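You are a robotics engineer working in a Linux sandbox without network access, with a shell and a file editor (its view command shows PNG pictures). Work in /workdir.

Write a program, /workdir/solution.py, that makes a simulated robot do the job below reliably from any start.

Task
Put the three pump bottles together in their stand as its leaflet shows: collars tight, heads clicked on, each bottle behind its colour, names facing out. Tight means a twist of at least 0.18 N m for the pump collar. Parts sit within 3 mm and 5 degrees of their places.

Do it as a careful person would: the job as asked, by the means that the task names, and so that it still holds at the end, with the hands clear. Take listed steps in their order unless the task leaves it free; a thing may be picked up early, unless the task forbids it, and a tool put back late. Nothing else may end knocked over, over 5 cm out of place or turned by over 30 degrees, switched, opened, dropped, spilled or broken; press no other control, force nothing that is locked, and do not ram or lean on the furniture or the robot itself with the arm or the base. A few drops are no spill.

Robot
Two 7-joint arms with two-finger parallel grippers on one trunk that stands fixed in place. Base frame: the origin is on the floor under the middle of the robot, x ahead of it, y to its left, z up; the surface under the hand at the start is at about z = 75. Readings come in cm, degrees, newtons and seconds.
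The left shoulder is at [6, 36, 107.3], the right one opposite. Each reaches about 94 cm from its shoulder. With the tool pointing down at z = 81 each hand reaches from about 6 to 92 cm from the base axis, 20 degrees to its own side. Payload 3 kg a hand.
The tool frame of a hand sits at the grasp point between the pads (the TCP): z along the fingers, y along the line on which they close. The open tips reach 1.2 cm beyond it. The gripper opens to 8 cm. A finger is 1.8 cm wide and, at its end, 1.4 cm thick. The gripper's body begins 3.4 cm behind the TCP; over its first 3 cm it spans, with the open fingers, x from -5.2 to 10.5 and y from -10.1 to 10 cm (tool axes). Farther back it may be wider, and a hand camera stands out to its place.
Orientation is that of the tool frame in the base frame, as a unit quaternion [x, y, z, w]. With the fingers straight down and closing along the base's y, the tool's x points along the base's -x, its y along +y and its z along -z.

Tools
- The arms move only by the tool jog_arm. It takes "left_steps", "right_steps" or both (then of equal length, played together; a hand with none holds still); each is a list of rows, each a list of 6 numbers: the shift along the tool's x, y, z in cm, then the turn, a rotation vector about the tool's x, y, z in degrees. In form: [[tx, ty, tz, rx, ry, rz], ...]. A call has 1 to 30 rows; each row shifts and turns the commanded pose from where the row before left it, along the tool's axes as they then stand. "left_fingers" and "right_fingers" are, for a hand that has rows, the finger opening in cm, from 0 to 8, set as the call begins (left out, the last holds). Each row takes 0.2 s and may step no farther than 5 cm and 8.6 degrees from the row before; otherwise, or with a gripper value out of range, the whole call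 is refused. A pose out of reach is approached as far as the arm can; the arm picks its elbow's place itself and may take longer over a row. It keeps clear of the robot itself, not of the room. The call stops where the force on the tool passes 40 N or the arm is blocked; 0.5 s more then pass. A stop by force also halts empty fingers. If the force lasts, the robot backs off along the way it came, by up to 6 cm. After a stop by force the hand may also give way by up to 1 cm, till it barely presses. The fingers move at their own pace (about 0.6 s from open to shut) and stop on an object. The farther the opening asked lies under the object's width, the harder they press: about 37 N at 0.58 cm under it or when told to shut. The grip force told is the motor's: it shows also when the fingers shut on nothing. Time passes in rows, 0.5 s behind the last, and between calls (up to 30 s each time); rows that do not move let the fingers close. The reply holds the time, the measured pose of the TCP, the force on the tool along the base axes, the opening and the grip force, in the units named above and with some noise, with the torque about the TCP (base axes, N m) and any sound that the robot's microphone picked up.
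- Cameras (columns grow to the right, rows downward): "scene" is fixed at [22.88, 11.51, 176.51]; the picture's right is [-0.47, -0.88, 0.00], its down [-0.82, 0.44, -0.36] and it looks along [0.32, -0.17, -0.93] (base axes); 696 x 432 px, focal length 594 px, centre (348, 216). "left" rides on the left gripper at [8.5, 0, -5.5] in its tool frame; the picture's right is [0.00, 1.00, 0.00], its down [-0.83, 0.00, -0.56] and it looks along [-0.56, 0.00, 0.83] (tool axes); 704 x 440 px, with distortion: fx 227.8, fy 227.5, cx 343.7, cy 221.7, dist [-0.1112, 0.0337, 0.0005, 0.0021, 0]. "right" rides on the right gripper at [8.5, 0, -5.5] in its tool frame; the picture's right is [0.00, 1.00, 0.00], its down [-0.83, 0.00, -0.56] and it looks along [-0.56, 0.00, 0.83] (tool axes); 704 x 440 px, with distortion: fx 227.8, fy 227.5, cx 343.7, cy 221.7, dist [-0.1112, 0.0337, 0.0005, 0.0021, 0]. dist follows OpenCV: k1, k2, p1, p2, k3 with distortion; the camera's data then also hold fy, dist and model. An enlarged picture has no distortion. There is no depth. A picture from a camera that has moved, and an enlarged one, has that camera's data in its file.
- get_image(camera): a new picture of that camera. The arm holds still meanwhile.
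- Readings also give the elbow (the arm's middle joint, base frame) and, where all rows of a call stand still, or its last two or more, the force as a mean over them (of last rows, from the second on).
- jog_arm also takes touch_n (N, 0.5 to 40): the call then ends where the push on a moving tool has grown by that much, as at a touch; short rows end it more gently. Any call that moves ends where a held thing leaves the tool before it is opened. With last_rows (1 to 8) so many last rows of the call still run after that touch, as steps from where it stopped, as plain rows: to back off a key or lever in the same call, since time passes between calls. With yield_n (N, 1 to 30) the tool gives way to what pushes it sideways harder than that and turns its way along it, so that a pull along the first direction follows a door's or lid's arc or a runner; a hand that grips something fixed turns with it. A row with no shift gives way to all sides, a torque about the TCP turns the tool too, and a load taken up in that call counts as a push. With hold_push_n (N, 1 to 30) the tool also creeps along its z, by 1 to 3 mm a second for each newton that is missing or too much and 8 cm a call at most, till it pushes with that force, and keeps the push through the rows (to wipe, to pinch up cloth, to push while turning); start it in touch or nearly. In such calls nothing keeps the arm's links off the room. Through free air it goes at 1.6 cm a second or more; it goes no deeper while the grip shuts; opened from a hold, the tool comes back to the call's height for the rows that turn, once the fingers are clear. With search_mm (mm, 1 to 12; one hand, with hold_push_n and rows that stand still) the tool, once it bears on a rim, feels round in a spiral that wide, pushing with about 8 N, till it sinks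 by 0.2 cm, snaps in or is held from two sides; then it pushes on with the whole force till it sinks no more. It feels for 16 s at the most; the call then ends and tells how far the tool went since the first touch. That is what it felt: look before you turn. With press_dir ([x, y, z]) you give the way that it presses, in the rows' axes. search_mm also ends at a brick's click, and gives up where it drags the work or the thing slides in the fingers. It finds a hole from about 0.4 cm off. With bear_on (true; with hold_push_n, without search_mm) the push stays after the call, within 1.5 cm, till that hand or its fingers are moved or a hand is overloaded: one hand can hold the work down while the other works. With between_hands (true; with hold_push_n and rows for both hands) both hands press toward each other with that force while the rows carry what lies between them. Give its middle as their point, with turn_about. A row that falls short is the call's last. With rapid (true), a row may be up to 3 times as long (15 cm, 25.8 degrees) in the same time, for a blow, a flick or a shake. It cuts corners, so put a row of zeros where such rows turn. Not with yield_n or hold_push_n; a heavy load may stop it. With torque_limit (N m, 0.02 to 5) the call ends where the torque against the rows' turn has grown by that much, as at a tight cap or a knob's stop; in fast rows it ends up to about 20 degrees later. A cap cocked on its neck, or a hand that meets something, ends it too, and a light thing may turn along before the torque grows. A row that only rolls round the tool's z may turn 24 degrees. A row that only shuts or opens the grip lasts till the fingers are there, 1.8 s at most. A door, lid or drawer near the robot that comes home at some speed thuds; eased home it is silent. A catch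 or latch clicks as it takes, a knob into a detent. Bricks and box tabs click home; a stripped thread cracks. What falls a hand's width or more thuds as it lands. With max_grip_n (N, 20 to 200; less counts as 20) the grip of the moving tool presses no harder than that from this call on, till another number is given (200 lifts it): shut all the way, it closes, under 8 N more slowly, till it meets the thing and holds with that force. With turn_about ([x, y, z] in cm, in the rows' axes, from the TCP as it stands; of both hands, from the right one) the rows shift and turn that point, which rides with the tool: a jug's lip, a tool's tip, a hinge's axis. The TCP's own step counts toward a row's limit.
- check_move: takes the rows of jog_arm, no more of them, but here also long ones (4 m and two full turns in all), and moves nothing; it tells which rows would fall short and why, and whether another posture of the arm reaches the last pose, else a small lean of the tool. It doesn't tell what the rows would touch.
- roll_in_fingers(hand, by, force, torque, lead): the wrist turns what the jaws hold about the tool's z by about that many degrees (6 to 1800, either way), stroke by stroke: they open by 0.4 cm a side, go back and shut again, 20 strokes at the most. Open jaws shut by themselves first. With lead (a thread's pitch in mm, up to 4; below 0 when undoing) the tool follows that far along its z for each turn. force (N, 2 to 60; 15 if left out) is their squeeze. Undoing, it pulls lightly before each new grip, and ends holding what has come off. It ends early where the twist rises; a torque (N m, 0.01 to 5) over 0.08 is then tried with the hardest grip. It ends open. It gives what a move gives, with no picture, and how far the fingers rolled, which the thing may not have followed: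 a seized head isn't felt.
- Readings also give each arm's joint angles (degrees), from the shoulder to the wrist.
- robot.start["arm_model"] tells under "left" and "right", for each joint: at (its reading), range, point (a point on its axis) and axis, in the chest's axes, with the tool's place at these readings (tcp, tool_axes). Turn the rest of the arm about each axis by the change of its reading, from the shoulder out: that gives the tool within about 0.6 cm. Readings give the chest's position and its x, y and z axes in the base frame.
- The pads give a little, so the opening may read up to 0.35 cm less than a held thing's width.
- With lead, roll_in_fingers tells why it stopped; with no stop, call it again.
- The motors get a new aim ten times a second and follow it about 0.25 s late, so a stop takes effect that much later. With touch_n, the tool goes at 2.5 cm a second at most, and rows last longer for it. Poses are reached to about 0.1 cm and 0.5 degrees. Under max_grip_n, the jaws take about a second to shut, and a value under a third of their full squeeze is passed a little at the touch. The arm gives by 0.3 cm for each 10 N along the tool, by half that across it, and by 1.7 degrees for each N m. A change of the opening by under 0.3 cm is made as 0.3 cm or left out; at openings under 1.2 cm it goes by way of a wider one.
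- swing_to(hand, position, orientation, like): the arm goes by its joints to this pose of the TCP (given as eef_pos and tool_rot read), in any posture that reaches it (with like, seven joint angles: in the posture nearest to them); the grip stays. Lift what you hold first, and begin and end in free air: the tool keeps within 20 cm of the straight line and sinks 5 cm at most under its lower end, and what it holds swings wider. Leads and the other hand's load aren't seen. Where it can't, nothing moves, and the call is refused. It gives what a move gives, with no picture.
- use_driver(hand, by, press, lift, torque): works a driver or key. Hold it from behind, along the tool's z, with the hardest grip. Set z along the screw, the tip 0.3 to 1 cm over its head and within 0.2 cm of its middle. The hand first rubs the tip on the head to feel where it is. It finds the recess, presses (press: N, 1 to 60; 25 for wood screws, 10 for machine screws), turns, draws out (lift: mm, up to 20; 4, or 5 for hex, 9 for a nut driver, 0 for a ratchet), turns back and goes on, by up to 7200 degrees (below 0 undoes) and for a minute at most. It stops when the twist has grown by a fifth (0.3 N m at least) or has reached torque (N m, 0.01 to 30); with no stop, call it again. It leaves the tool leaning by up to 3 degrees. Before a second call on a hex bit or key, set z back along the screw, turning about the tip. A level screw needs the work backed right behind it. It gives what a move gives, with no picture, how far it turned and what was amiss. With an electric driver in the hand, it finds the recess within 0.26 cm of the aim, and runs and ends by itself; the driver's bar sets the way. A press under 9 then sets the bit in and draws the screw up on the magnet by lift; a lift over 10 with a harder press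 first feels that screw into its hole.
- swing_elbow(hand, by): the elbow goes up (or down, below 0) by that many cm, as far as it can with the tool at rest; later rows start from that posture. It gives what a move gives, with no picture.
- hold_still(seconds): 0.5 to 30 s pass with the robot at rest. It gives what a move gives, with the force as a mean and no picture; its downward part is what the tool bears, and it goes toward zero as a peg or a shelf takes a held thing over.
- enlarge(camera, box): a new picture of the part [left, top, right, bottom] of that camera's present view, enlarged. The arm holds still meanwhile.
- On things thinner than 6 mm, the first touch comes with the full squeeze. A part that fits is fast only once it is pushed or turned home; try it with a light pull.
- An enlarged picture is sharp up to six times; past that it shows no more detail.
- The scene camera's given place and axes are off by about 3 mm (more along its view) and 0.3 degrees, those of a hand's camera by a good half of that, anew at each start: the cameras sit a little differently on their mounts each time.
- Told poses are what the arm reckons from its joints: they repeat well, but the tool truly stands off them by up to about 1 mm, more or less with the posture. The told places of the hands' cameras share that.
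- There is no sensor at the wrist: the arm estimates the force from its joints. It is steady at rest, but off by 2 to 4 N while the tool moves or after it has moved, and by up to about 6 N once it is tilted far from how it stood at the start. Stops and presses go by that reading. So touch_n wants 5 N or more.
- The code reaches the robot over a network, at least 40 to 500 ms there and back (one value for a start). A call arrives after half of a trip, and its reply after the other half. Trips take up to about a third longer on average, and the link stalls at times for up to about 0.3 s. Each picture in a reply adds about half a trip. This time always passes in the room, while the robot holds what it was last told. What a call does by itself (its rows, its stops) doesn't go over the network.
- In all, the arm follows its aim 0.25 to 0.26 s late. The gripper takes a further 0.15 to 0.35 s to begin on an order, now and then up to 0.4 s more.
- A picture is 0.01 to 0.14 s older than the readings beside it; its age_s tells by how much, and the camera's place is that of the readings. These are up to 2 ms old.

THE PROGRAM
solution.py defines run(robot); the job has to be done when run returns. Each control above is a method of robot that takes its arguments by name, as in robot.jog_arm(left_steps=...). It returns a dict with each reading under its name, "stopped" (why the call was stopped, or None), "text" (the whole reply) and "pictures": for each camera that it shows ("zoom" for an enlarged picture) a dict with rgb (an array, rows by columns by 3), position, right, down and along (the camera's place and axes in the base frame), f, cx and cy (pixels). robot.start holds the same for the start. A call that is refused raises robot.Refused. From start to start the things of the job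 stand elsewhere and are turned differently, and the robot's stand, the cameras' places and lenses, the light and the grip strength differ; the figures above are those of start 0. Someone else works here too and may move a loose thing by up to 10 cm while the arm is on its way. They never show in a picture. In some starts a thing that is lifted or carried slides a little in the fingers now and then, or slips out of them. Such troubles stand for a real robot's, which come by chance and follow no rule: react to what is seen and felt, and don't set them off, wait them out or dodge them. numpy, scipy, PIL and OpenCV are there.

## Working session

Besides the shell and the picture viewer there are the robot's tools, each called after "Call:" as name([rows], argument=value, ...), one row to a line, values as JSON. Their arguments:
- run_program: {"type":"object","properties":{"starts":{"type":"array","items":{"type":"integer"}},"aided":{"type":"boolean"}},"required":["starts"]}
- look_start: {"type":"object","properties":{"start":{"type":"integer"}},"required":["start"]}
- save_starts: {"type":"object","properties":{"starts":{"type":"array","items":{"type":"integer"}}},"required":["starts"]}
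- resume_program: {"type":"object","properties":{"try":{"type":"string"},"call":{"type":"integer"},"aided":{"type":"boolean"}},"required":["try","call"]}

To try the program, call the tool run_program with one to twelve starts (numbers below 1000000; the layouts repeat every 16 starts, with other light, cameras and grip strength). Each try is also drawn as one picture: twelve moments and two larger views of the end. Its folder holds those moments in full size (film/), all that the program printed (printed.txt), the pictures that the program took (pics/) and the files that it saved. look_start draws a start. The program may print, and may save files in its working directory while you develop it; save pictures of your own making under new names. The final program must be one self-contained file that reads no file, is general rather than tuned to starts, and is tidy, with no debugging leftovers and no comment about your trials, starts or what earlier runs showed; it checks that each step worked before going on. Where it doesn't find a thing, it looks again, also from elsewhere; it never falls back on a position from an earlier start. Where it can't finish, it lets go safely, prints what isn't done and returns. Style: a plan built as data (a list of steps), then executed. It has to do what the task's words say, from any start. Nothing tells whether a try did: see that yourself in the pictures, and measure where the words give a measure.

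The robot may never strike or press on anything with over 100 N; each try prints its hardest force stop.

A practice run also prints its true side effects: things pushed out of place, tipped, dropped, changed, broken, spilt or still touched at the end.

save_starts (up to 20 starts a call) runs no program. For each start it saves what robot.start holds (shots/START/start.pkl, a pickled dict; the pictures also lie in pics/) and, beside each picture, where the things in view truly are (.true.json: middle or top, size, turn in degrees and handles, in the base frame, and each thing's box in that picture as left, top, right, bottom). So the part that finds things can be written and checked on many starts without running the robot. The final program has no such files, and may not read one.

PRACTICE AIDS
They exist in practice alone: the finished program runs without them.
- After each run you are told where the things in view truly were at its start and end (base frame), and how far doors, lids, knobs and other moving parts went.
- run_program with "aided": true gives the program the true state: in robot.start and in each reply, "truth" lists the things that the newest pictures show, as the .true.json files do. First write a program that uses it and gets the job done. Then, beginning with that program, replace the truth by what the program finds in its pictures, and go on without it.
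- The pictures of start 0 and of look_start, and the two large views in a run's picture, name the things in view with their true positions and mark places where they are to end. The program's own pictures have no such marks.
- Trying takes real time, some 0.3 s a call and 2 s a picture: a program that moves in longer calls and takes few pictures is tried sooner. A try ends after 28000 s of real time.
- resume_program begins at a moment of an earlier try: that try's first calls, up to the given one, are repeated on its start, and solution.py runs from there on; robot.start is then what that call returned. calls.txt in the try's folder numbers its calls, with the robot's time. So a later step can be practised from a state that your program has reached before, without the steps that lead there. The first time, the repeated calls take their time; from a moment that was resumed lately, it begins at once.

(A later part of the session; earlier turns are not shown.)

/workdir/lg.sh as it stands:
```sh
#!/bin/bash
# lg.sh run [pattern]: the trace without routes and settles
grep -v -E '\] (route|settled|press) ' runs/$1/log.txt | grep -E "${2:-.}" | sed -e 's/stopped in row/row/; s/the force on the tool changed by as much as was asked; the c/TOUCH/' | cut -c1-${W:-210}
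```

```bash
cd /workdir; W=200 ./lg.sh 024_start65 '.' | awk '/STEP put in the spring/{f=1} f' | head -64
```

```text
[277 p60 363s] STEP put in the spring (left)
[280 p60 369s] transfer spring <[62.64 18.39 76.18] yaw 0.0 lean 0.0> left cost 0.00 open 2.84 height 1.60
[286 p62 376s] relocated spring <[62.57 18.36 76.13] yaw -0.0 lean 0.2> moved [-0.08 -0.03 -0.05] [1.   0.98] [vs truth [-0.04 -0.04 -0.07] yaw 38 tilt 0]
[294 p62 385s] gripped spring 1.15 [-0.3  0.7 -1. ]
[304 p66 392s] hold spring kept [-0.16  0.01  0.1 ] 2.97 slid [-0.14  0.01  0.04] 5.66 [1.   0.98] [vs truth [ 0.05 -0.02 -0.13] yaw 23 tilt 1]
[304 p66 392s] relocated chamber <[73.55 -1.61 78.01] yaw -0.2 lean 0.3> moved [-0.01 -0.03  0.02] [0.96 0.96] [vs truth [-0.12 -0.09  0.01] yaw 0 tilt 0]
[310 p66 401s] stop left row 9 (left hand): TOUCH [73.64 -1.55 91.84] for [73.61 -1.6  91.12] [-0.7 -0.1 -0.4]
[310 p66 401s] inserted spring height 2.32 end 1.60 [-0.7 -0.1 -0.4] [vs truth [ 0.05  0.08 -0.17] yaw 23 tilt 2]
[319 p70 407s] hold spring kept [-0.05 -0.    0.03] 0.95 slid [-0.09 -0.01  0.08] 0.89 [0.98 0.98] [vs truth [ 0.08  0.03 -0.19] yaw 43 tilt 3]
[319 p70 407s] relocated chamber <[73.46 -1.57 78.  ] yaw -0.2 lean 0.3> moved [-0.1   0.04 -0.01] [0.7  0.68] [vs truth [-0.17  0.01 -0.  ] yaw -1 tilt 0]
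[326 p70 416s] stop left row 4 (left hand): TOUCH [73.44 -1.62 93.53] for [73.41 -1.65 91.14] [-0.3  0.5  1.1]
[326 p70 416s] inserted spring height 3.99 end 1.60 [-0.3  0.5  1.1] [vs truth [ 0.04  0.01 -0.21] yaw 42 tilt 4]
[335 p74 423s] hold spring kept [0.03 0.01 0.01] 0.38 slid [-0.02  0.    0.09] 2.40 [0.98 0.98] [vs truth [ 0.07  0.09 -0.22] yaw 41 tilt 5]
[335 p74 423s] relocated chamber <[73.48 -1.55 78.04] yaw -0.2 lean 0.3> moved [0.02 0.01 0.04] [0.81 0.84] [vs truth [-0.16  0.03  0.04] yaw -1 tilt 0]
[341 p74 431s] stop left row 9 (left hand): TOUCH [73.64 -1.6  91.86] for [73.61 -1.63 91.2 ] [0.  1.6 0.6]
[341 p74 431s] inserted spring height 2.26 end 1.60 [0.  1.6 0.6] [vs truth [ 0.03  0.03 -0.19] yaw 41 tilt 4]
[350 p78 437s] hold spring kept [-0.01 -0.01  0.  ] 0.43 slid [-0.01 -0.02 -0.01] 0.91 [0.99 1.  ] [vs truth [ 0.03 -0.01 -0.21] yaw 40 tilt 4]
[350 p78 437s] relocated chamber <[73.47 -1.61 77.95] yaw -0.2 lean 0.3> moved [-0.01 -0.06 -0.09] [0.96 0.96] [vs truth [-0.09 -0.   -0.05] yaw -1 tilt 0]
[356 p78 445s] stop left row 4 (left hand): TOUCH [73.36 -1.68 93.55] for [73.38 -1.64 91.11] [-0.4 -0.4 -0.4]
[356 p78 445s] inserted spring height 4.04 end 1.60 [-0.4 -0.4 -0.4] [vs truth [ 0.04  0.07 -0.2 ] yaw 39 tilt 6]
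[365 p82 450s] hold spring kept [ 0.06 -0.   -0.01] 0.99 slid [ 0.07 -0.01 -0.02] 1.11 [0.98 0.97] [vs truth [ 0.02  0.09 -0.16] yaw 38 tilt 6]
[365 p82 450s] relocated chamber <[73.51 -1.57 77.97] yaw -0.2 lean 0.2> moved [0.04 0.04 0.02] [0.84 0.87] [vs truth [-0.11  0.02 -0.03] yaw -1 tilt 0]
[369 p82 456s] stop left row 5 (left hand): TOUCH [73.49 -1.56 93.49] for [73.5  -1.51 91.1 ] [-0.9  0.4  0.2]
[369 p82 456s] inserted spring height 3.99 end 1.60 [-0.9  0.4  0.2] [vs truth [ 0.05  0.   -0.15] yaw 38 tilt 7]
[378 p86 461s] hold spring kept [ 0.08  0.02 -0.02] 1.14 slid [ 0.11  0.01 -0.03] 2.32 [0.98 0.98] [vs truth [ 0.01  0.09 -0.17] yaw 37 tilt 6]
[378 p86 461s] relocated chamber <[73.45 -1.59 78.02] yaw -0.2 lean 0.4> moved [-0.07 -0.03  0.05] [0.95 0.96] [vs truth [-0.11  0.01  0.02] yaw -1 tilt 0]
[385 p86 470s] stop left row 4 (left hand): TOUCH [73.64 -1.82 93.46] for [73.59 -1.81 91.13] [-0.3  0.4  1.3]
[385 p86 470s] inserted spring height 3.93 end 1.60 [-0.3  0.4  1.3] [vs truth [-0.02  0.05 -0.15] yaw 37 tilt 6]
[386 p86 472s] TROUBLE put in the spring (left) the spring would not go in
[386 p86 472s] STEP put in the spring (left)
[389 p87 475s] hold spring kept [ 0.03 -0.01 -0.  ] 0.37 slid [-0.2  -0.02  0.24] 0.93 [0.98 0.96] [vs truth [ 0.06  0.06 -0.11] yaw 52 tilt 6]
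[417 p95 509s] transfer spring <[62.47 18.31 76.11] yaw 0.0 lean 0.0> left cost 0.00 open 2.84 height 1.60
[423 p97 516s] relocated spring <[62.43 18.33 76.18] yaw -0.0 lean 0.2> moved [-0.03  0.02  0.07] [0.9  0.95] [vs truth [-0.07  0.04 -0.02] yaw 52 tilt 0]
[428 p97 522s] gripped spring 1.15 [ 0.4 -1.4  1.1]
[430 p97 524s] stop left row 1 (left hand): the held thing left the tool; the commanded pose is now the  [62.41 18.37 81.88] for [62.43 18.34 84.97] [-0.6 -0.9 -1. ]
[430 p97 524s] TROUBLE put in the spring (left) the left arm stopped: row 1 (left hand): the held thing left the tool; the commanded pose is now the measured one
[430 p97 524s] STEP put in the spring (left)
[466 p113 574s] found spring [(0.52, [63.0, 18.0, 76.8], 89), (0.12, [45.5, 47.8, 75.5], 61)]
[467 p113 574s] transfer spring <[62.47 14.17 76.18] yaw 0.0 lean 0.0> left cost 0.00 open 2.84 height 1.60
[474 p115 589s] relocated spring <[62.43 14.32 76.2 ] yaw 0.0 lean 0.3> moved [-0.04  0.15  0.02] [0.9  0.95] [vs truth [-0.08  0.03  0.  ] yaw 92 tilt 0]
[482 p115 598s] gripped spring 1.15 [-0.4  0.2 -0.9]
[492 p119 605s] hold spring kept [-0.11  0.01  0.1 ] 1.94 slid [-0.16  0.01  0.1 ] 4.82 [0.88 0.92] [vs truth [-0.07  0.05 -0.05] yaw 92 tilt 0]
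[492 p119 605s] relocated chamber <[73.49 -1.58 77.96] yaw -0.2 lean 0.3> moved [ 0.04  0.09 -0.05] [0.93 0.94] [vs truth [-0.08  0.03 -0.04] yaw -1 tilt 0]
[496 p119 612s] stop left row 9 (left hand): TOUCH [73.63 -1.6  91.84] for [73.55 -1.57 91.06] [-0.3 -0.6  0.4]
[496 p119 612s] inserted spring height 2.38 end 1.60 [-0.3 -0.6  0.4] [vs truth [-0.06 -0.01 -0.06] yaw 92 tilt 2]
[505 p123 618s] hold spring kept [-0.05  0.    0.02] 0.83 slid [-0.16 -0.01  0.12] 3.54 [0.94 0.92] [vs truth [-0.06 -0.03 -0.09] yaw 92 tilt 2]
[505 p123 618s] relocated chamber <[73.51 -1.6  77.96] yaw -0.2 lean 0.3> moved [ 0.02 -0.02  0.  ] [0.78 0.74] [vs truth [-0.11  0.02 -0.04] yaw -1 tilt 0]
[508 p123 623s] stop left row 9 (left hand): TOUCH [73.52 -1.59 91.84] for [73.45 -1.55 91.09] [-0.3  1.   1.8]
[508 p123 623s] inserted spring height 2.35 end 1.60 [-0.3  1.   1.8] [vs truth [-0.07 -0.   -0.09] yaw 92 tilt 2]
[517 p127 629s] hold spring kept [-0.05 -0.    0.03] 0.93 slid [-0.13 -0.01  0.1 ] 3.31 [0.97 0.94] [vs truth [-0.04  0.01 -0.14] yaw 91 tilt 3]
[517 p127 629s] relocated chamber <[73.48 -1.56 77.96] yaw -0.2 lean 0.3> moved [-0.03  0.03 -0.  ] [0.94 0.94] [vs truth [-0.09  0.03 -0.04] yaw 0 tilt 0]
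[524 p127 639s] stop left row 8 (left hand): TOUCH [73.81 -1.56 92.17] for [73.72 -1.58 91.12] [-0.5 -0.3  0.5]
[524 p127 639s] inserted spring height 2.65 end 1.60 [-0.5 -0.3  0.5] [vs truth [ 0.02  0.04 -0.09] yaw 91 tilt 3]
[533 p131 644s] hold spring kept [0.01 0.04 0.03] 0.61 slid [ 0.46  0.04 -1.08] 14.92 [0.49 0.75] [vs truth [-0.06  0.07  1.22] yaw 90 tilt 3]
[533 p131 644s] relocated chamber <[73.51 -1.63 78.05] yaw -0.2 lean 0.2> moved [ 0.03 -0.07  0.09] [0.5  0.37] 
[533 p131 644s] relocated chamber <[73.06 -1.91 77.6 ] yaw -0.2 lean 0.1> moved [-0.42 -0.35 -0.36] [0.33 0.27] 
[533 p131 644s] TROUBLE put in the spring (left) the chamber is not where it was
[533 p131 644s] STEP put in the chamber (left)
[534 p131 649s] stop left row 7 (left hand): the force on the tool passed its limit at 53 N (the readings [66.64  7.87 92.61] for [62.26 14.3  86.19] [ 3.6 -8.2  1.3]
[552 p139 670s] found stand [(0.37, [74.1, -1.1, 76.3], 0), (0.14, [70.6, 4.8, 76.3], 0)]
[552 p139 670s] found spring [(0.46, [68.5, 9.8, 76.2], 0), (0.24, [54.3, 10.0, 76.2], 0), (0.21, [54.3, 11.7, 76.2], 0)]
[569 p147 713s] found spring [(0.21, [54.2, 10.9, 76.2], 0), (0.17, [54.3, 19.5, 76.2], 0)]
[576 p149 733s] relocated amber bottle <[70.25  5.3  76.96] yaw 30.3 lean 0.3> moved [ 0.07  0.21 -0.18] [0.85 0.87] [vs truth [-0.03  0.01 -0.04] yaw 32 tilt 0]
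[576 p149 733s] relocated chamber <[70.27  5.4  77.87] yaw 30.7 lean 0.4> moved [-0.03  0.08 -0.09] [0.71 0.71] [vs truth [-0.05 -0.04 -0.13] yaw -5 tilt 0]
```

```bash
cd /workdir && ls && wc -l src/*.py && cat build.sh && cat src/80_job.py
```

```text
build.sh
dev
lg.sh
mont.py
pics
py
runs
shots
solution.py
src
start0
v
  227 src/10_geometry.py
   75 src/20_models.py
  239 src/30_vision.py
  104 src/40_kinds.py
  161 src/50_search.py
  233 src/60_arm.py
  148 src/65_plan.py
  217 src/70_routes.py
  473 src/80_job.py
 1877 total
#!/bin/bash
# dev build by default; "final" strips the trace lines
cd /workdir
if [ "$1" = final ]; then cat src/*.py | grep -v -E '^\s*(trace|sketch)\(' > solution.py; else cat src/*.py dev/rec.py $1 > solution.py; fi
python3 -c "import ast;ast.parse(open('solution.py').read())" && wc -l solution.py


# ---------------------------------------------------------------- doing the job

# Where each hand takes its wide pictures, as x, y (to its own side), yaw and tilt over the board.
SURVEYS = (((4.5, 5, 0, 15), (-5, 13, 0, 20), (4.5, 27, 0, 15), (-5, 37, 0, 20)),
           ((-3, 3, 0, 25), (9, 14, 50, 20), (9, 36, -70, 20), (-6, 46, 50, 20)))
# Sideways offsets for fresh tries at a seat.
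NUDGES = ((0, 0, 0), (0, 0, 0), (0.18, 0, 0), (-0.18, 0, 0), (0, 0.15, 0), (0, -0.15, 0))
TOUCH = 6.0
TRIES = 8


def over(tool, points):
    """A tool pose raised until the fingertips are above some points."""
    return raised(tool, max(points[:, 2].max() + 1.5 - lowest([(fingers_at(1.0), tool)]), 1.5))


def sunk_in(spring, chamber, view):
    """Whether a view from above shows the dark spring deep in the chamber, with the pale wall bare over it."""
    away = unit((chamber.top - view.camera.p) * (1, 1, 0))
    arc = np.array([turn(Z, angle) @ away for angle in range(-50, 51, 10)])
    coil, wall = (np.median(view.sample(view.tints, points)[:, 0]) for points in (spring.top + 0.4 * arc, chamber.top + 0.82 * arc - 0.4 * Z))
    trace("sunk", float(wall), float(coil))
    return wall - coil > 0.7


class Job:
    def __init__(self, robot):
        self.robot = robot
        self.arms = [Arm(robot, side) for side in ("left", "right")]
        self.bench = Bench()
        self.planner = Planner(self.bench, self.arms)
        self.transfers = {}             # how each step's part was brought
        self.fast, self.done = set(), set()
        self.way_back = None            # how the held thing can be put down where it came from

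    # ---- getting about

    def park(self, arm):
        if arm.aim.gap(arm.rest)[0] > 1:
            try:
                self.follow(arm, arm.rest)
            except Trouble:
                with suppress(Trouble):
                    arm.go(arm.within_reach(at_level(arm.pose, arm.rest.p[2])), pace=0.5, touch=2 * TOUCH)
                if arm.pose.p[2] < self.bench.board.p[2] + 25:
                    raise
                arm.limber_up()
        if arm.wandered:
            arm.limber_up()

    def make_way(self, arm):
        for other in self.arms:
            if other is not arm:
                self.park(other)

    def travel(self, arm, goal, opening=None):
        self.make_way(arm)
        self.follow(arm, goal, opening)

    def follow(self, arm, goal, opening=None):
        router = self.planner.router(arm, opening or arm.opening, arm.load)
        legs = router.route(arm.aim, goal)
        if legs is None:
            raise Trouble(f"there is no clear way for the {arm.side} arm")
        trace("route", arm.side, [leg[-1].p.round(1).tolist() for leg in legs], round(heading(goal)))
        for leg in legs:
            pace = np.clip(2 * router.room(leg, 2.3), 1.2, 3.0 if arm.held else 4.5)
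            arm.go(*leg[1:], pace=pace, fingers=opening if leg is legs[-1] else None)

    def choose(self, transfers):
        """The first of some transfers that has a clear path which its arm can follow."""
        for arm in self.arms:
            if arm.wandered:
                self.park(arm)
        for transfer in islice(transfers, 30):
            if path := self.planner.path(transfer):
                self.make_way(transfer.grasp.arm)
                if transfer.grasp.arm.can_follow(path):
                    return transfer
        return None

    # ---- looking

    def get_ready(self):
        """Calibrate the cameras and find the board."""
        for arm in self.arms:
            arm.go(at_level(arm.aim, max(arm.aim.p[2], 112)), fingers=8.0)
        for x, y in ((48, 22), (58, 20), (42, 28)):
            views = []
            for arm in self.arms:
                arm.go(hand_at((x, y * arm.sign, 112), tilt=15))
                arm.calibrated = arm.calibrated or arm.calibrate()
                views.append(arm.enlarge((40, 0, 664, 390)))
            self.bench.board, quality = find_board(views)
            trace("board", self.bench.board, quality)
            if quality > 0.7 and all(arm.calibrated for arm in self.arms):
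                return
        if quality < 0.5:
            raise Trouble("the board with the parts was not found")

    def survey(self, thorough=False):
        """Look over the whole table, and from more sides if a thing is still missing."""
        views = []
        for spots in SURVEYS:
            for arm in sorted(self.arms, key=lambda arm: -arm.aim.gap(arm.rest)[0]):
                for x, y, yaw, tilt in spots:
                    pose = arm.within_reach(self.bench.board @ hand_at((x, y * arm.sign, 28), yaw * arm.sign, tilt))
                    if self.planner.router(arm, 8.0).route(arm.aim, pose):
                        self.travel(arm, pose, 8.0)
                        views.append(arm.enlarge((88, 0, 600, 320)))
            if spots is SURVEYS[-1] or not thorough:
                self.bench.update(views, 0.18 if spots is SURVEYS[-1] else 0.33)
                if all(thing.pose for thing in self.bench.things):
                    return

    def inspect(self, arm, hover, points, opening=None):
        """Two close pictures: from a step aside, as nearly over the points as may be, and from the hover pose.

        What the hand holds is measured anew on the way.
        """
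        router = self.planner.router(arm, opening or arm.opening, arm.load)
        back, across = unit(hover.R[:, 0] * (-1, -1, 0)), unit(hover.R[:, 1] * (1, 1, 0))
        asides = [hover.shifted(by + rise * Z) for by in (6 * back, 3.5 * back, 5 * across, -5 * across, -4 * back) for rise in (1.5, 4)]
        aside = next((pose for pose in asides if arm.posture(pose)[0] < 70 and arm.strain(pose) < math.inf
                      and router.room([pose], 1.5) > 1.0 and router.room([hover, pose], 0.5) > 0.15), raised(hover, 2))
        if not router.route(arm.aim, aside):
            self.travel(arm, hover, opening)
        views, glances = [], []
        for pose in (aside, hover):
            self.travel(arm, pose, opening)
            arm.go(pose)
            views.append(arm.look_at(points))
            glances += [arm.glance()] if arm.held else []
        if arm.held:
            self.refit_hold(arm, glances)
        return [view.behind([(arm.held.kind.shape, view.camera @ arm.mount.inverse() @ arm.hold)] if arm.held else []) for view in views]

    def relocate(self, thing, views, reach=0.5, lean=4.0, play=0.0):
        """Fit a thing anew in close pictures; with `play` its level is measured too. Tells whether they bear it out."""
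        shape, spin = thing.kind.shape, 0 if thing.kind.round else 3
        views = [view.behind(self.bench.bodies([thing]) + self.bench.fixtures()) for view in views]
        views = [view for view in views if len(edges_of(shape, thing.pose, view).local) > 12]
        level = self.bench.level(thing)
        starts = [(thing.pose, play or 0.3)] if play or level is None else [(at_level(thing.pose, level), 0), (thing.pose, 0.3)]
        for start, play in starts if views else []:
            give = 0.3 if play else 0.04
            pose = locate(shape, [start], views, (reach, reach, play), (0.3, 0.3, give, lean, lean, spin), tries=4)
            if pose.lean < 5:
                pose = refine(shape, Pose(pose.p, turn(Z, pose.yaw)), views, (0.2, 0.2, give, 0.7, 0.7, spin), reaches=(5, 3, 2.5))
            quality = support(shape, pose, views[-1:]), support(shape, pose, views)
            trace("relocated", thing.kind.name, pose, "moved", pose.p - thing.pose.p, np.array(quality), compare(thing.kind, pose))
            sketch(views, [(shape, pose)], thing.kind.name)
            if min(quality) > 0.5:
                self.bench.move(thing, pose)
                return True
        return False

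    def refit_hold(self, arm, views):
        """Measure how the held thing sits in the fingers; it may have slid, twisted or swung."""
        shape, spin = arm.held.kind.shape, 0 if arm.held.kind.round else 2.5
        level = unit(np.cross(Y, arm.pose.R[2]))
        pads = Pose((0, 0, 0.6), np.column_stack([level, Y, np.cross(level, Y)]))
        kept = refine(shape, arm.hold, views, (0.07, 0.04, 0.11, 1.0, 1.5, spin), frame=pads)
        moved = [arm.hold.turned(Y, angle, pads.p) for angle in np.arange(-15, 16, 3 if shape.radius < 4 else 1.5)]
        moved += [arm.hold.turned(pads.R[:, 2], angle, pads.p) for angle in range(-33, 34, 3) if spin]
        slid = locate(shape, moved, views, (0.3, 0, 1.0), (0.15, 0.04, 0.15, 1.5, 1.5, spin), axes=pads.R)
        qualities = [support(shape, hold, views) for hold in (kept, slid)]
        hold = slid if qualities[1] > qualities[0] + 0.12 else kept
        trace("hold", arm.held.kind.name, "kept", kept.p - arm.hold.p, arm.hold.gap(kept)[1], "slid", slid.p - arm.hold.p, arm.hold.gap(slid)[1], np.array(qualities), compare(arm.held.kind, arm.pose @ hold))
        sketch(views, [(shape, hold)], "held " + arm.held.kind.name)
        if max(qualities) < 0.45:
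            raise Trouble(f"the {arm.held.kind.name} does not sit in the fingers as it should")
        arm.hold = hold

    # ---- taking and letting go

    def take(self, grasp):
        """Find a thing exactly, and close the fingers on it."""
        arm, thing = grasp.arm, grasp.thing
        views = self.inspect(arm, grasp.hover, margin(thing.points, 1.0), grasp.opening)
        if not self.relocate(thing, views, reach=0.8):
            self.miss(thing, f"the {thing.kind.name} is not where it was")
        if self.planner.router(arm, grasp.opening).room([grasp.tool, grasp.hover], 0.3) < -0.1:
            raise Trouble(f"there is no room to take the {thing.kind.name}")
        tool = grasp.tool if thing.pose.lean > 5 else grasp.upright_tool
        arm.go(at_level(tool, grasp.hover.p[2]), pace=1.5)
        met = all(arm.go(tool, pace=0.5, touch=TOUCH + more) and arm.pose.p[2] > tool.p[2] + 0.25 for more in (0, 1))
        if met or not arm.settle(tool):
            raise Trouble(f"the fingers met something at the {thing.kind.name}")
        arm.set_fingers(0.0)
        trace("gripped", thing.kind.name, arm.opening, arm.force)
        if not grasp.grip.fits(arm.opening):
            self.miss(thing, f"the fingers did not get the {thing.kind.name}")

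    def miss(self, thing, why):
        if thing in self.bench.loose():
            self.bench.lose(thing)
        raise Trouble(why)

    def lift(self, grasp):
        arm, thing = grasp.arm, grasp.thing
        lifted = self.planner.lifted(arm, arm.aim, (thing.kind.shape, grasp.hold), [thing])
        self.way_back = Transfer(grasp, thing.pose, Pose(), rim=lifted.p[2] - arm.aim.p[2] - 2.5)
        arm.held, arm.hold, thing.pose = thing, grasp.hold, None
        arm.go(lifted, pace=1.0)

    def open(self, arm):
        """Open the fingers a little; what they held is taken to stay where it is."""
        if arm.held:
            arm.held.pose, arm.held = arm.pose @ arm.hold, None
        arm.set_fingers(min(arm.opening + 1.1, 8.0))

    def set_down(self, transfer):
        """Lower the held thing onto a transfer's goal and let it go."""
        arm, thing, spot = transfer.grasp.arm, transfer.grasp.thing, transfer.goal
        self.travel(arm, transfer.tool(spot, transfer.rim + 3, arm.hold))
        with suppress(Trouble):
            self.refit_hold(arm, [arm.glance()])
        arm.settle(transfer.tool(spot, transfer.rim + transfer.height + 1, arm.hold), arm.hold.p)
        arm.go(transfer.tool(spot, transfer.height - 0.15, arm.hold), pace=0.3, touch=TOUCH)
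        self.open(arm)
        thing.pose = tidied(thing.kind, at_level(thing.pose, spot.p[2]))
        arm.go(over(arm.aim, thing.points), pace=0.8)

    def stage(self, thing, step, extra=()):
        """Set a thing down where it is better placed for its step."""
        transfer = self.choose(self.planner.stagings(thing, step, extra))
        if transfer is None:
            self.miss(thing, f"neither hand can take the {thing.kind.name}")
        trace("stage", thing.kind.name, thing.pose, "to", transfer.goal, transfer.grasp.arm.side, transfer.grasp.grip.cost)
        self.take(transfer.grasp)
        self.lift(transfer.grasp)
        self.set_down(transfer)

    def clear_way(self, step):
        """Move aside the loose parts that would be shut in before their turn comes."""
        bench = self.bench
        for thing in bench.loose():
            own = [other for other in PLAN if other.kind is thing.kind and other not in bench.placed][-1]
            coming = [(other.kind.shape, bench.seat(other)) for other in PLAN[:PLAN.index(own)]
                      if other not in bench.placed and other.kind is not thing.kind]
            if thing.pose and coming and Obstacles(coming).clearance([thing.body], 12) < 12:
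                if self.planner.handiness(thing, coming) > self.planner.handiness(thing) + 1.1:
                    self.stage(thing, own, coming)

    # ---- putting a part in its place

    def seat_points(self, step):
        """What a close picture of a step's seat should hold."""
        rim = raised(self.bench.seat(step), step.rim)
        return margin(rim.p[None], 2.5) if step.hosts else margin(rim(step.kind.shape.points * (1, 1, 0)), 2.0)

    def find_hosts(self, step, views):
        for host in self.bench.hosts(step):
            if not self.relocate(host, views, lean=0.3 if host is self.bench.stand else 2.0):
                self.done -= {other for other, thing in self.bench.placed.items() if thing is host}
                raise Trouble(f"the {host.kind.name} is not where it was")

    def insert(self, transfer, step):
        """Lower the held part into its seat, looking and aiming anew whenever it meets a rim."""
        arm, bench = transfer.grasp.arm, self.bench
        hosts = bench.hosts(step)
        for nudge in NUDGES:
            views = self.inspect(arm, transfer.tool(bench.seat(step, hosts[0]), step.rim + 3, arm.hold), self.seat_points(step))
            self.find_hosts(step, views)
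            first, last = (bench.seat(step, host).shifted(nudge) for host in (hosts[0], hosts[-1]))
            arm.go(transfer.tool(first, step.rim + 1.5, arm.hold), pace=1.0)
            if arm.settle(transfer.tool(first, step.rim + 0.3, arm.hold), arm.hold.p):
                if self.push_in(arm, step, last) if step.tight else self.lower(transfer, step, first, last):
                    bench.placed[step] = arm.held
                    arm.held.pose, arm.held = arm.pose @ arm.hold, None
                    return
            arm.go(at_level(arm.aim, transfer.tool(first, step.rim + 3, arm.hold).p[2]), pace=0.8)
        raise Trouble(f"the {step.kind.name} would not go in")

    def lower(self, transfer, step, first, last):
        """Lower a part along its guides until it touches. Tells whether it got deep enough."""
        arm, end = transfer.grasp.arm, max(step.stop, transfer.height)
        inside = max(step.rim - 0.6, end)
        way = [(first, inside), (last, max(inside - 0.8, end)), (last, end - (0.0 if transfer.height or step.stop > 0.8 else 0.15))]
        arm.go(*(transfer.tool(seat, height, arm.hold) for seat, height in way), pace=0.4, touch=TOUCH)
        height = arm.pose(arm.hold.p)[2] - last.p[2]
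        trace("inserted", step.kind.name, "height", height, "end", end, arm.force, compare(step.kind, arm.pose @ arm.hold))
        return height < end + 0.3

    def push_in(self, arm, step, seat):
        """Press a tight part home, unless it bears on the rim. Tells whether it went in."""
        for force in arm.press(0.15, 27):
            height = arm.pose(arm.hold.p)[2] - seat.p[2]
            if force > 6 and height > step.rim - 0.2 or force > 12 and height < 0.05:
                break
        trace("inserted", step.kind.name, "height", height, "force", force, compare(step.kind, arm.pose @ arm.hold))
        arm.ease()
        return height < step.rim - 0.2

    def bring(self, step):
        """Take a part for a step, by way of a free spot if need be, and lower it into its seat."""
        for _ in range(4):
            things = sorted((thing for thing in self.bench.loose(step.kind) if thing.pose), key=lambda thing: -thing.pose.p[1])
            if not things:
                raise Trouble(f"no {step.kind.name} was found")
            for thing in things:
                if transfer := self.choose(self.planner.for_step(thing, step)):
                    trace("transfer", thing.kind.name, thing.pose, transfer.grasp.arm.side, "cost", transfer.grasp.grip.cost, "open", transfer.grasp.opening, "height", transfer.height)
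                    self.take(transfer.grasp)
                    self.transfers[step] = transfer
                    self.lift(transfer.grasp)
                    return self.insert(transfer, step)
            self.stage(things[0], step)
        raise Trouble(f"the {step.kind.name} could not be brought to its place")

    def tighten(self, arm, step):
        """Screw the collar down, measure the twist that it bears, and turn the bottle back square."""
        seat = self.bench.seat(step, self.bench.hosts(step)[-1])
        home = hand_at(seat(COLLAR_KIND.grips[0].tool.p), heading(arm.aim))
        self.open(arm)
        for turns in range(6):
            arm.settle(raised(home, max(step.stop - 0.2 * turns, 0)))
            if arm.screw(240):
                break
        for _ in range(3):
            arm.settle(home)
            slack = arm.torque[2]
            arm.set_fingers(0.0)
            for _ in range(20):
                pose = arm.aim.turned(Z, -2)
                arm.go(pose, pose, pose)
                if arm.torque[2] - slack > 0.33:
                    break
            loaded = arm.torque[2]
            self.open(arm)
            trace("twist", _, slack, loaded, arm.torque[2], compare(step.kind, seat))
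            if loaded - arm.torque[2] > 0.22:
                self.fast.add(step)
                arm.settle(home)
                arm.set_fingers(0.0)
                arm.go(arm.aim.turned(Z, 4.5), pace=0.5)
                return
        raise Trouble("the collar does not get tight")

    def click_on(self, arm, step):
        """Press the head straight down until it snaps onto the stem."""
        for force in arm.press(0.12, 31):
            if "snap" in arm.text or force > 31:
                self.fast.add(step)
                break
        arm.ease()

    def vantage(self, step):
        """An arm and a tool pose from which to look at a placed part: from right above, if there is room."""
        thing, grasp = self.bench.placed[step], self.transfers[step].grasp
        points = np.vstack([thing.points, self.bench.hosts(step)[-1].points])
        above = over(hand_at(thing.top), points)
        for arm in sorted(self.arms, key=lambda arm: arm is not grasp.arm):
            if arm.strain(above.shifted(3.5 * X + 1.5 * Z)) < math.inf and self.planner.router(arm, arm.opening).room([above], 1) > 0.5:
                return arm, above
        return grasp.arm, over(grasp.tool, points)

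    def check(self, step):
        """Look at a placed part. Tells how far it is off its seat: in cm, in lean and in turn."""
        bench, thing, transfer = self.bench, self.bench.placed[step], self.transfers[step]
        arm, host = transfer.grasp.arm, bench.hosts(step)[-1]
        thing.pose = bench.seat(step, host) @ transfer.spin
        if arm.aim.gap(transfer.grasp.tool)[0] < 5:
            arm.go(over(arm.aim, np.vstack([thing.points, host.points])), pace=0.8)
        arm, hover = self.vantage(step)
        views = self.inspect(arm, hover, np.vstack([self.seat_points(step), thing.top]))
        if step.finish == "tighten":
            views.insert(0, arm.look_at(np.vstack([bench.stand.points, host.points])))
            self.relocate(bench.stand, views[:1], lean=0.3)
        self.relocate(host, views, lean=0.3 if host is bench.stand else 2.0)
        thing.pose = bench.seat(step, host) @ transfer.spin
        if not (sunk_in(thing, host, views[0]) if step.kind is SPRING_KIND else self.relocate(thing, views, play=np.clip(step.rim, 0.7, 1.5))):
            bench.lose(thing)
            self.fast.discard(step)
            raise Trouble(f"the {step.kind.name} is not seen in its place")
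        off = bench.seat(step, host).inverse() @ thing.pose
        turned = bench.stand.pose.inverse() @ (host if step.finish == "tighten" else thing).pose
        spin = 0.0 if step.kind.round and not step.finish else wrap(turned.yaw, 90 if step.finish == "tighten" else step.kind.period)
        trace("CHECK", str(step), off, "spin", spin)
        return float(np.linalg.norm(off.p)), off.lean, spin

    def do(self, step):
        """Carry out a step and see that it worked; a part that is fast but turned is set square."""
        if step not in self.bench.placed:
            self.clear_way(step)
            self.bring(step)
            arm = self.transfers[step].grasp.arm
            if step.finish:
                FINISHES[step.finish](self, arm, step)
            self.open(arm)
        for _ in range(4):
            distance, lean, spin = self.check(step)
            seated = distance < 0.3 and lean < 4.5 and (not step.finish or step in self.fast)
            if seated and abs(spin) < 3.5:
                return
            if not step.finish:
                del self.bench.placed[step]
                raise Trouble(f"the {step.kind.name} does not sit in its place")
            grasp = self.transfers[step].grasp
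            self.take(grasp)
            if seated:
                grasp.arm.go(grasp.arm.aim.turned(Z, -spin, grasp.thing.pose.p), pace=0.5)
            else:
                FINISHES[step.finish](self, grasp.arm, step)
            self.open(grasp.arm)
        raise Trouble(f"the {step.kind.name} does not sit in its place")

    # ---- when things go wrong

    def let_go(self):
        """Put back what is still held, and open the fingers."""
        for arm in self.arms:
            if arm.held and self.way_back.grasp.grip.fits(arm.opening):
                with suppress(Trouble):
                    self.set_down(self.way_back)
            if arm.held or arm.gripping:
                arm.held = None
                self.open(arm)

    def recover(self, step, thorough):
        """Free the hands and look over the table; a part that slipped out over its seat is looked for there first."""
        self.let_go()
        transfer = self.transfers.get(step)
        if transfer and not transfer.grasp.thing.pose and step not in self.bench.placed:
            if np.linalg.norm((transfer.grasp.arm.pose(transfer.grasp.hold.p) - self.bench.seat(step).p)[:2]) < 1.5:
                self.bench.placed[step] = transfer.grasp.thing
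                with suppress(Trouble):
                    self.check(step)
        self.survey(thorough)

    def work(self, plan):
        """Do the steps in their order, trying each anew after trouble."""
        troubles, unsure = dict.fromkeys(plan, 0), True
        while step := next((step for step in plan if step not in self.done), None):
            try:
                trace("STEP", str(step))
                if unsure:
                    self.recover(step, thorough=troubles[step] > 1)
                if not self.bench.stand.pose:
                    raise Trouble("the stand was not found")
                self.do(step)
                self.done.add(step)
                unsure = False
            except Trouble as trouble:
                print(f"{step}: {trouble}")
                trace("TROUBLE", str(step), trouble)
                troubles[step], unsure = troubles[step] + 1, True
                if troubles[step] == TRIES:
                    return

    def retire(self):
        self.let_go()
        for arm in sorted(self.arms, key=lambda arm: -arm.aim.gap(arm.rest)[0]):
            with suppress(Trouble):
                self.park(arm)


FINISHES = {"tighten": Job.tighten, "click on": Job.click_on}


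def run(robot):
    job = Job(robot)
    try:
        job.get_ready()
        job.work(PLAN)
        job.retire()
    except Trouble as trouble:
        print(trouble)
    left = [str(step) for step in PLAN if step not in job.done]
    print("Not done: " + ", ".join(left) if left else "All steps are done.")
```

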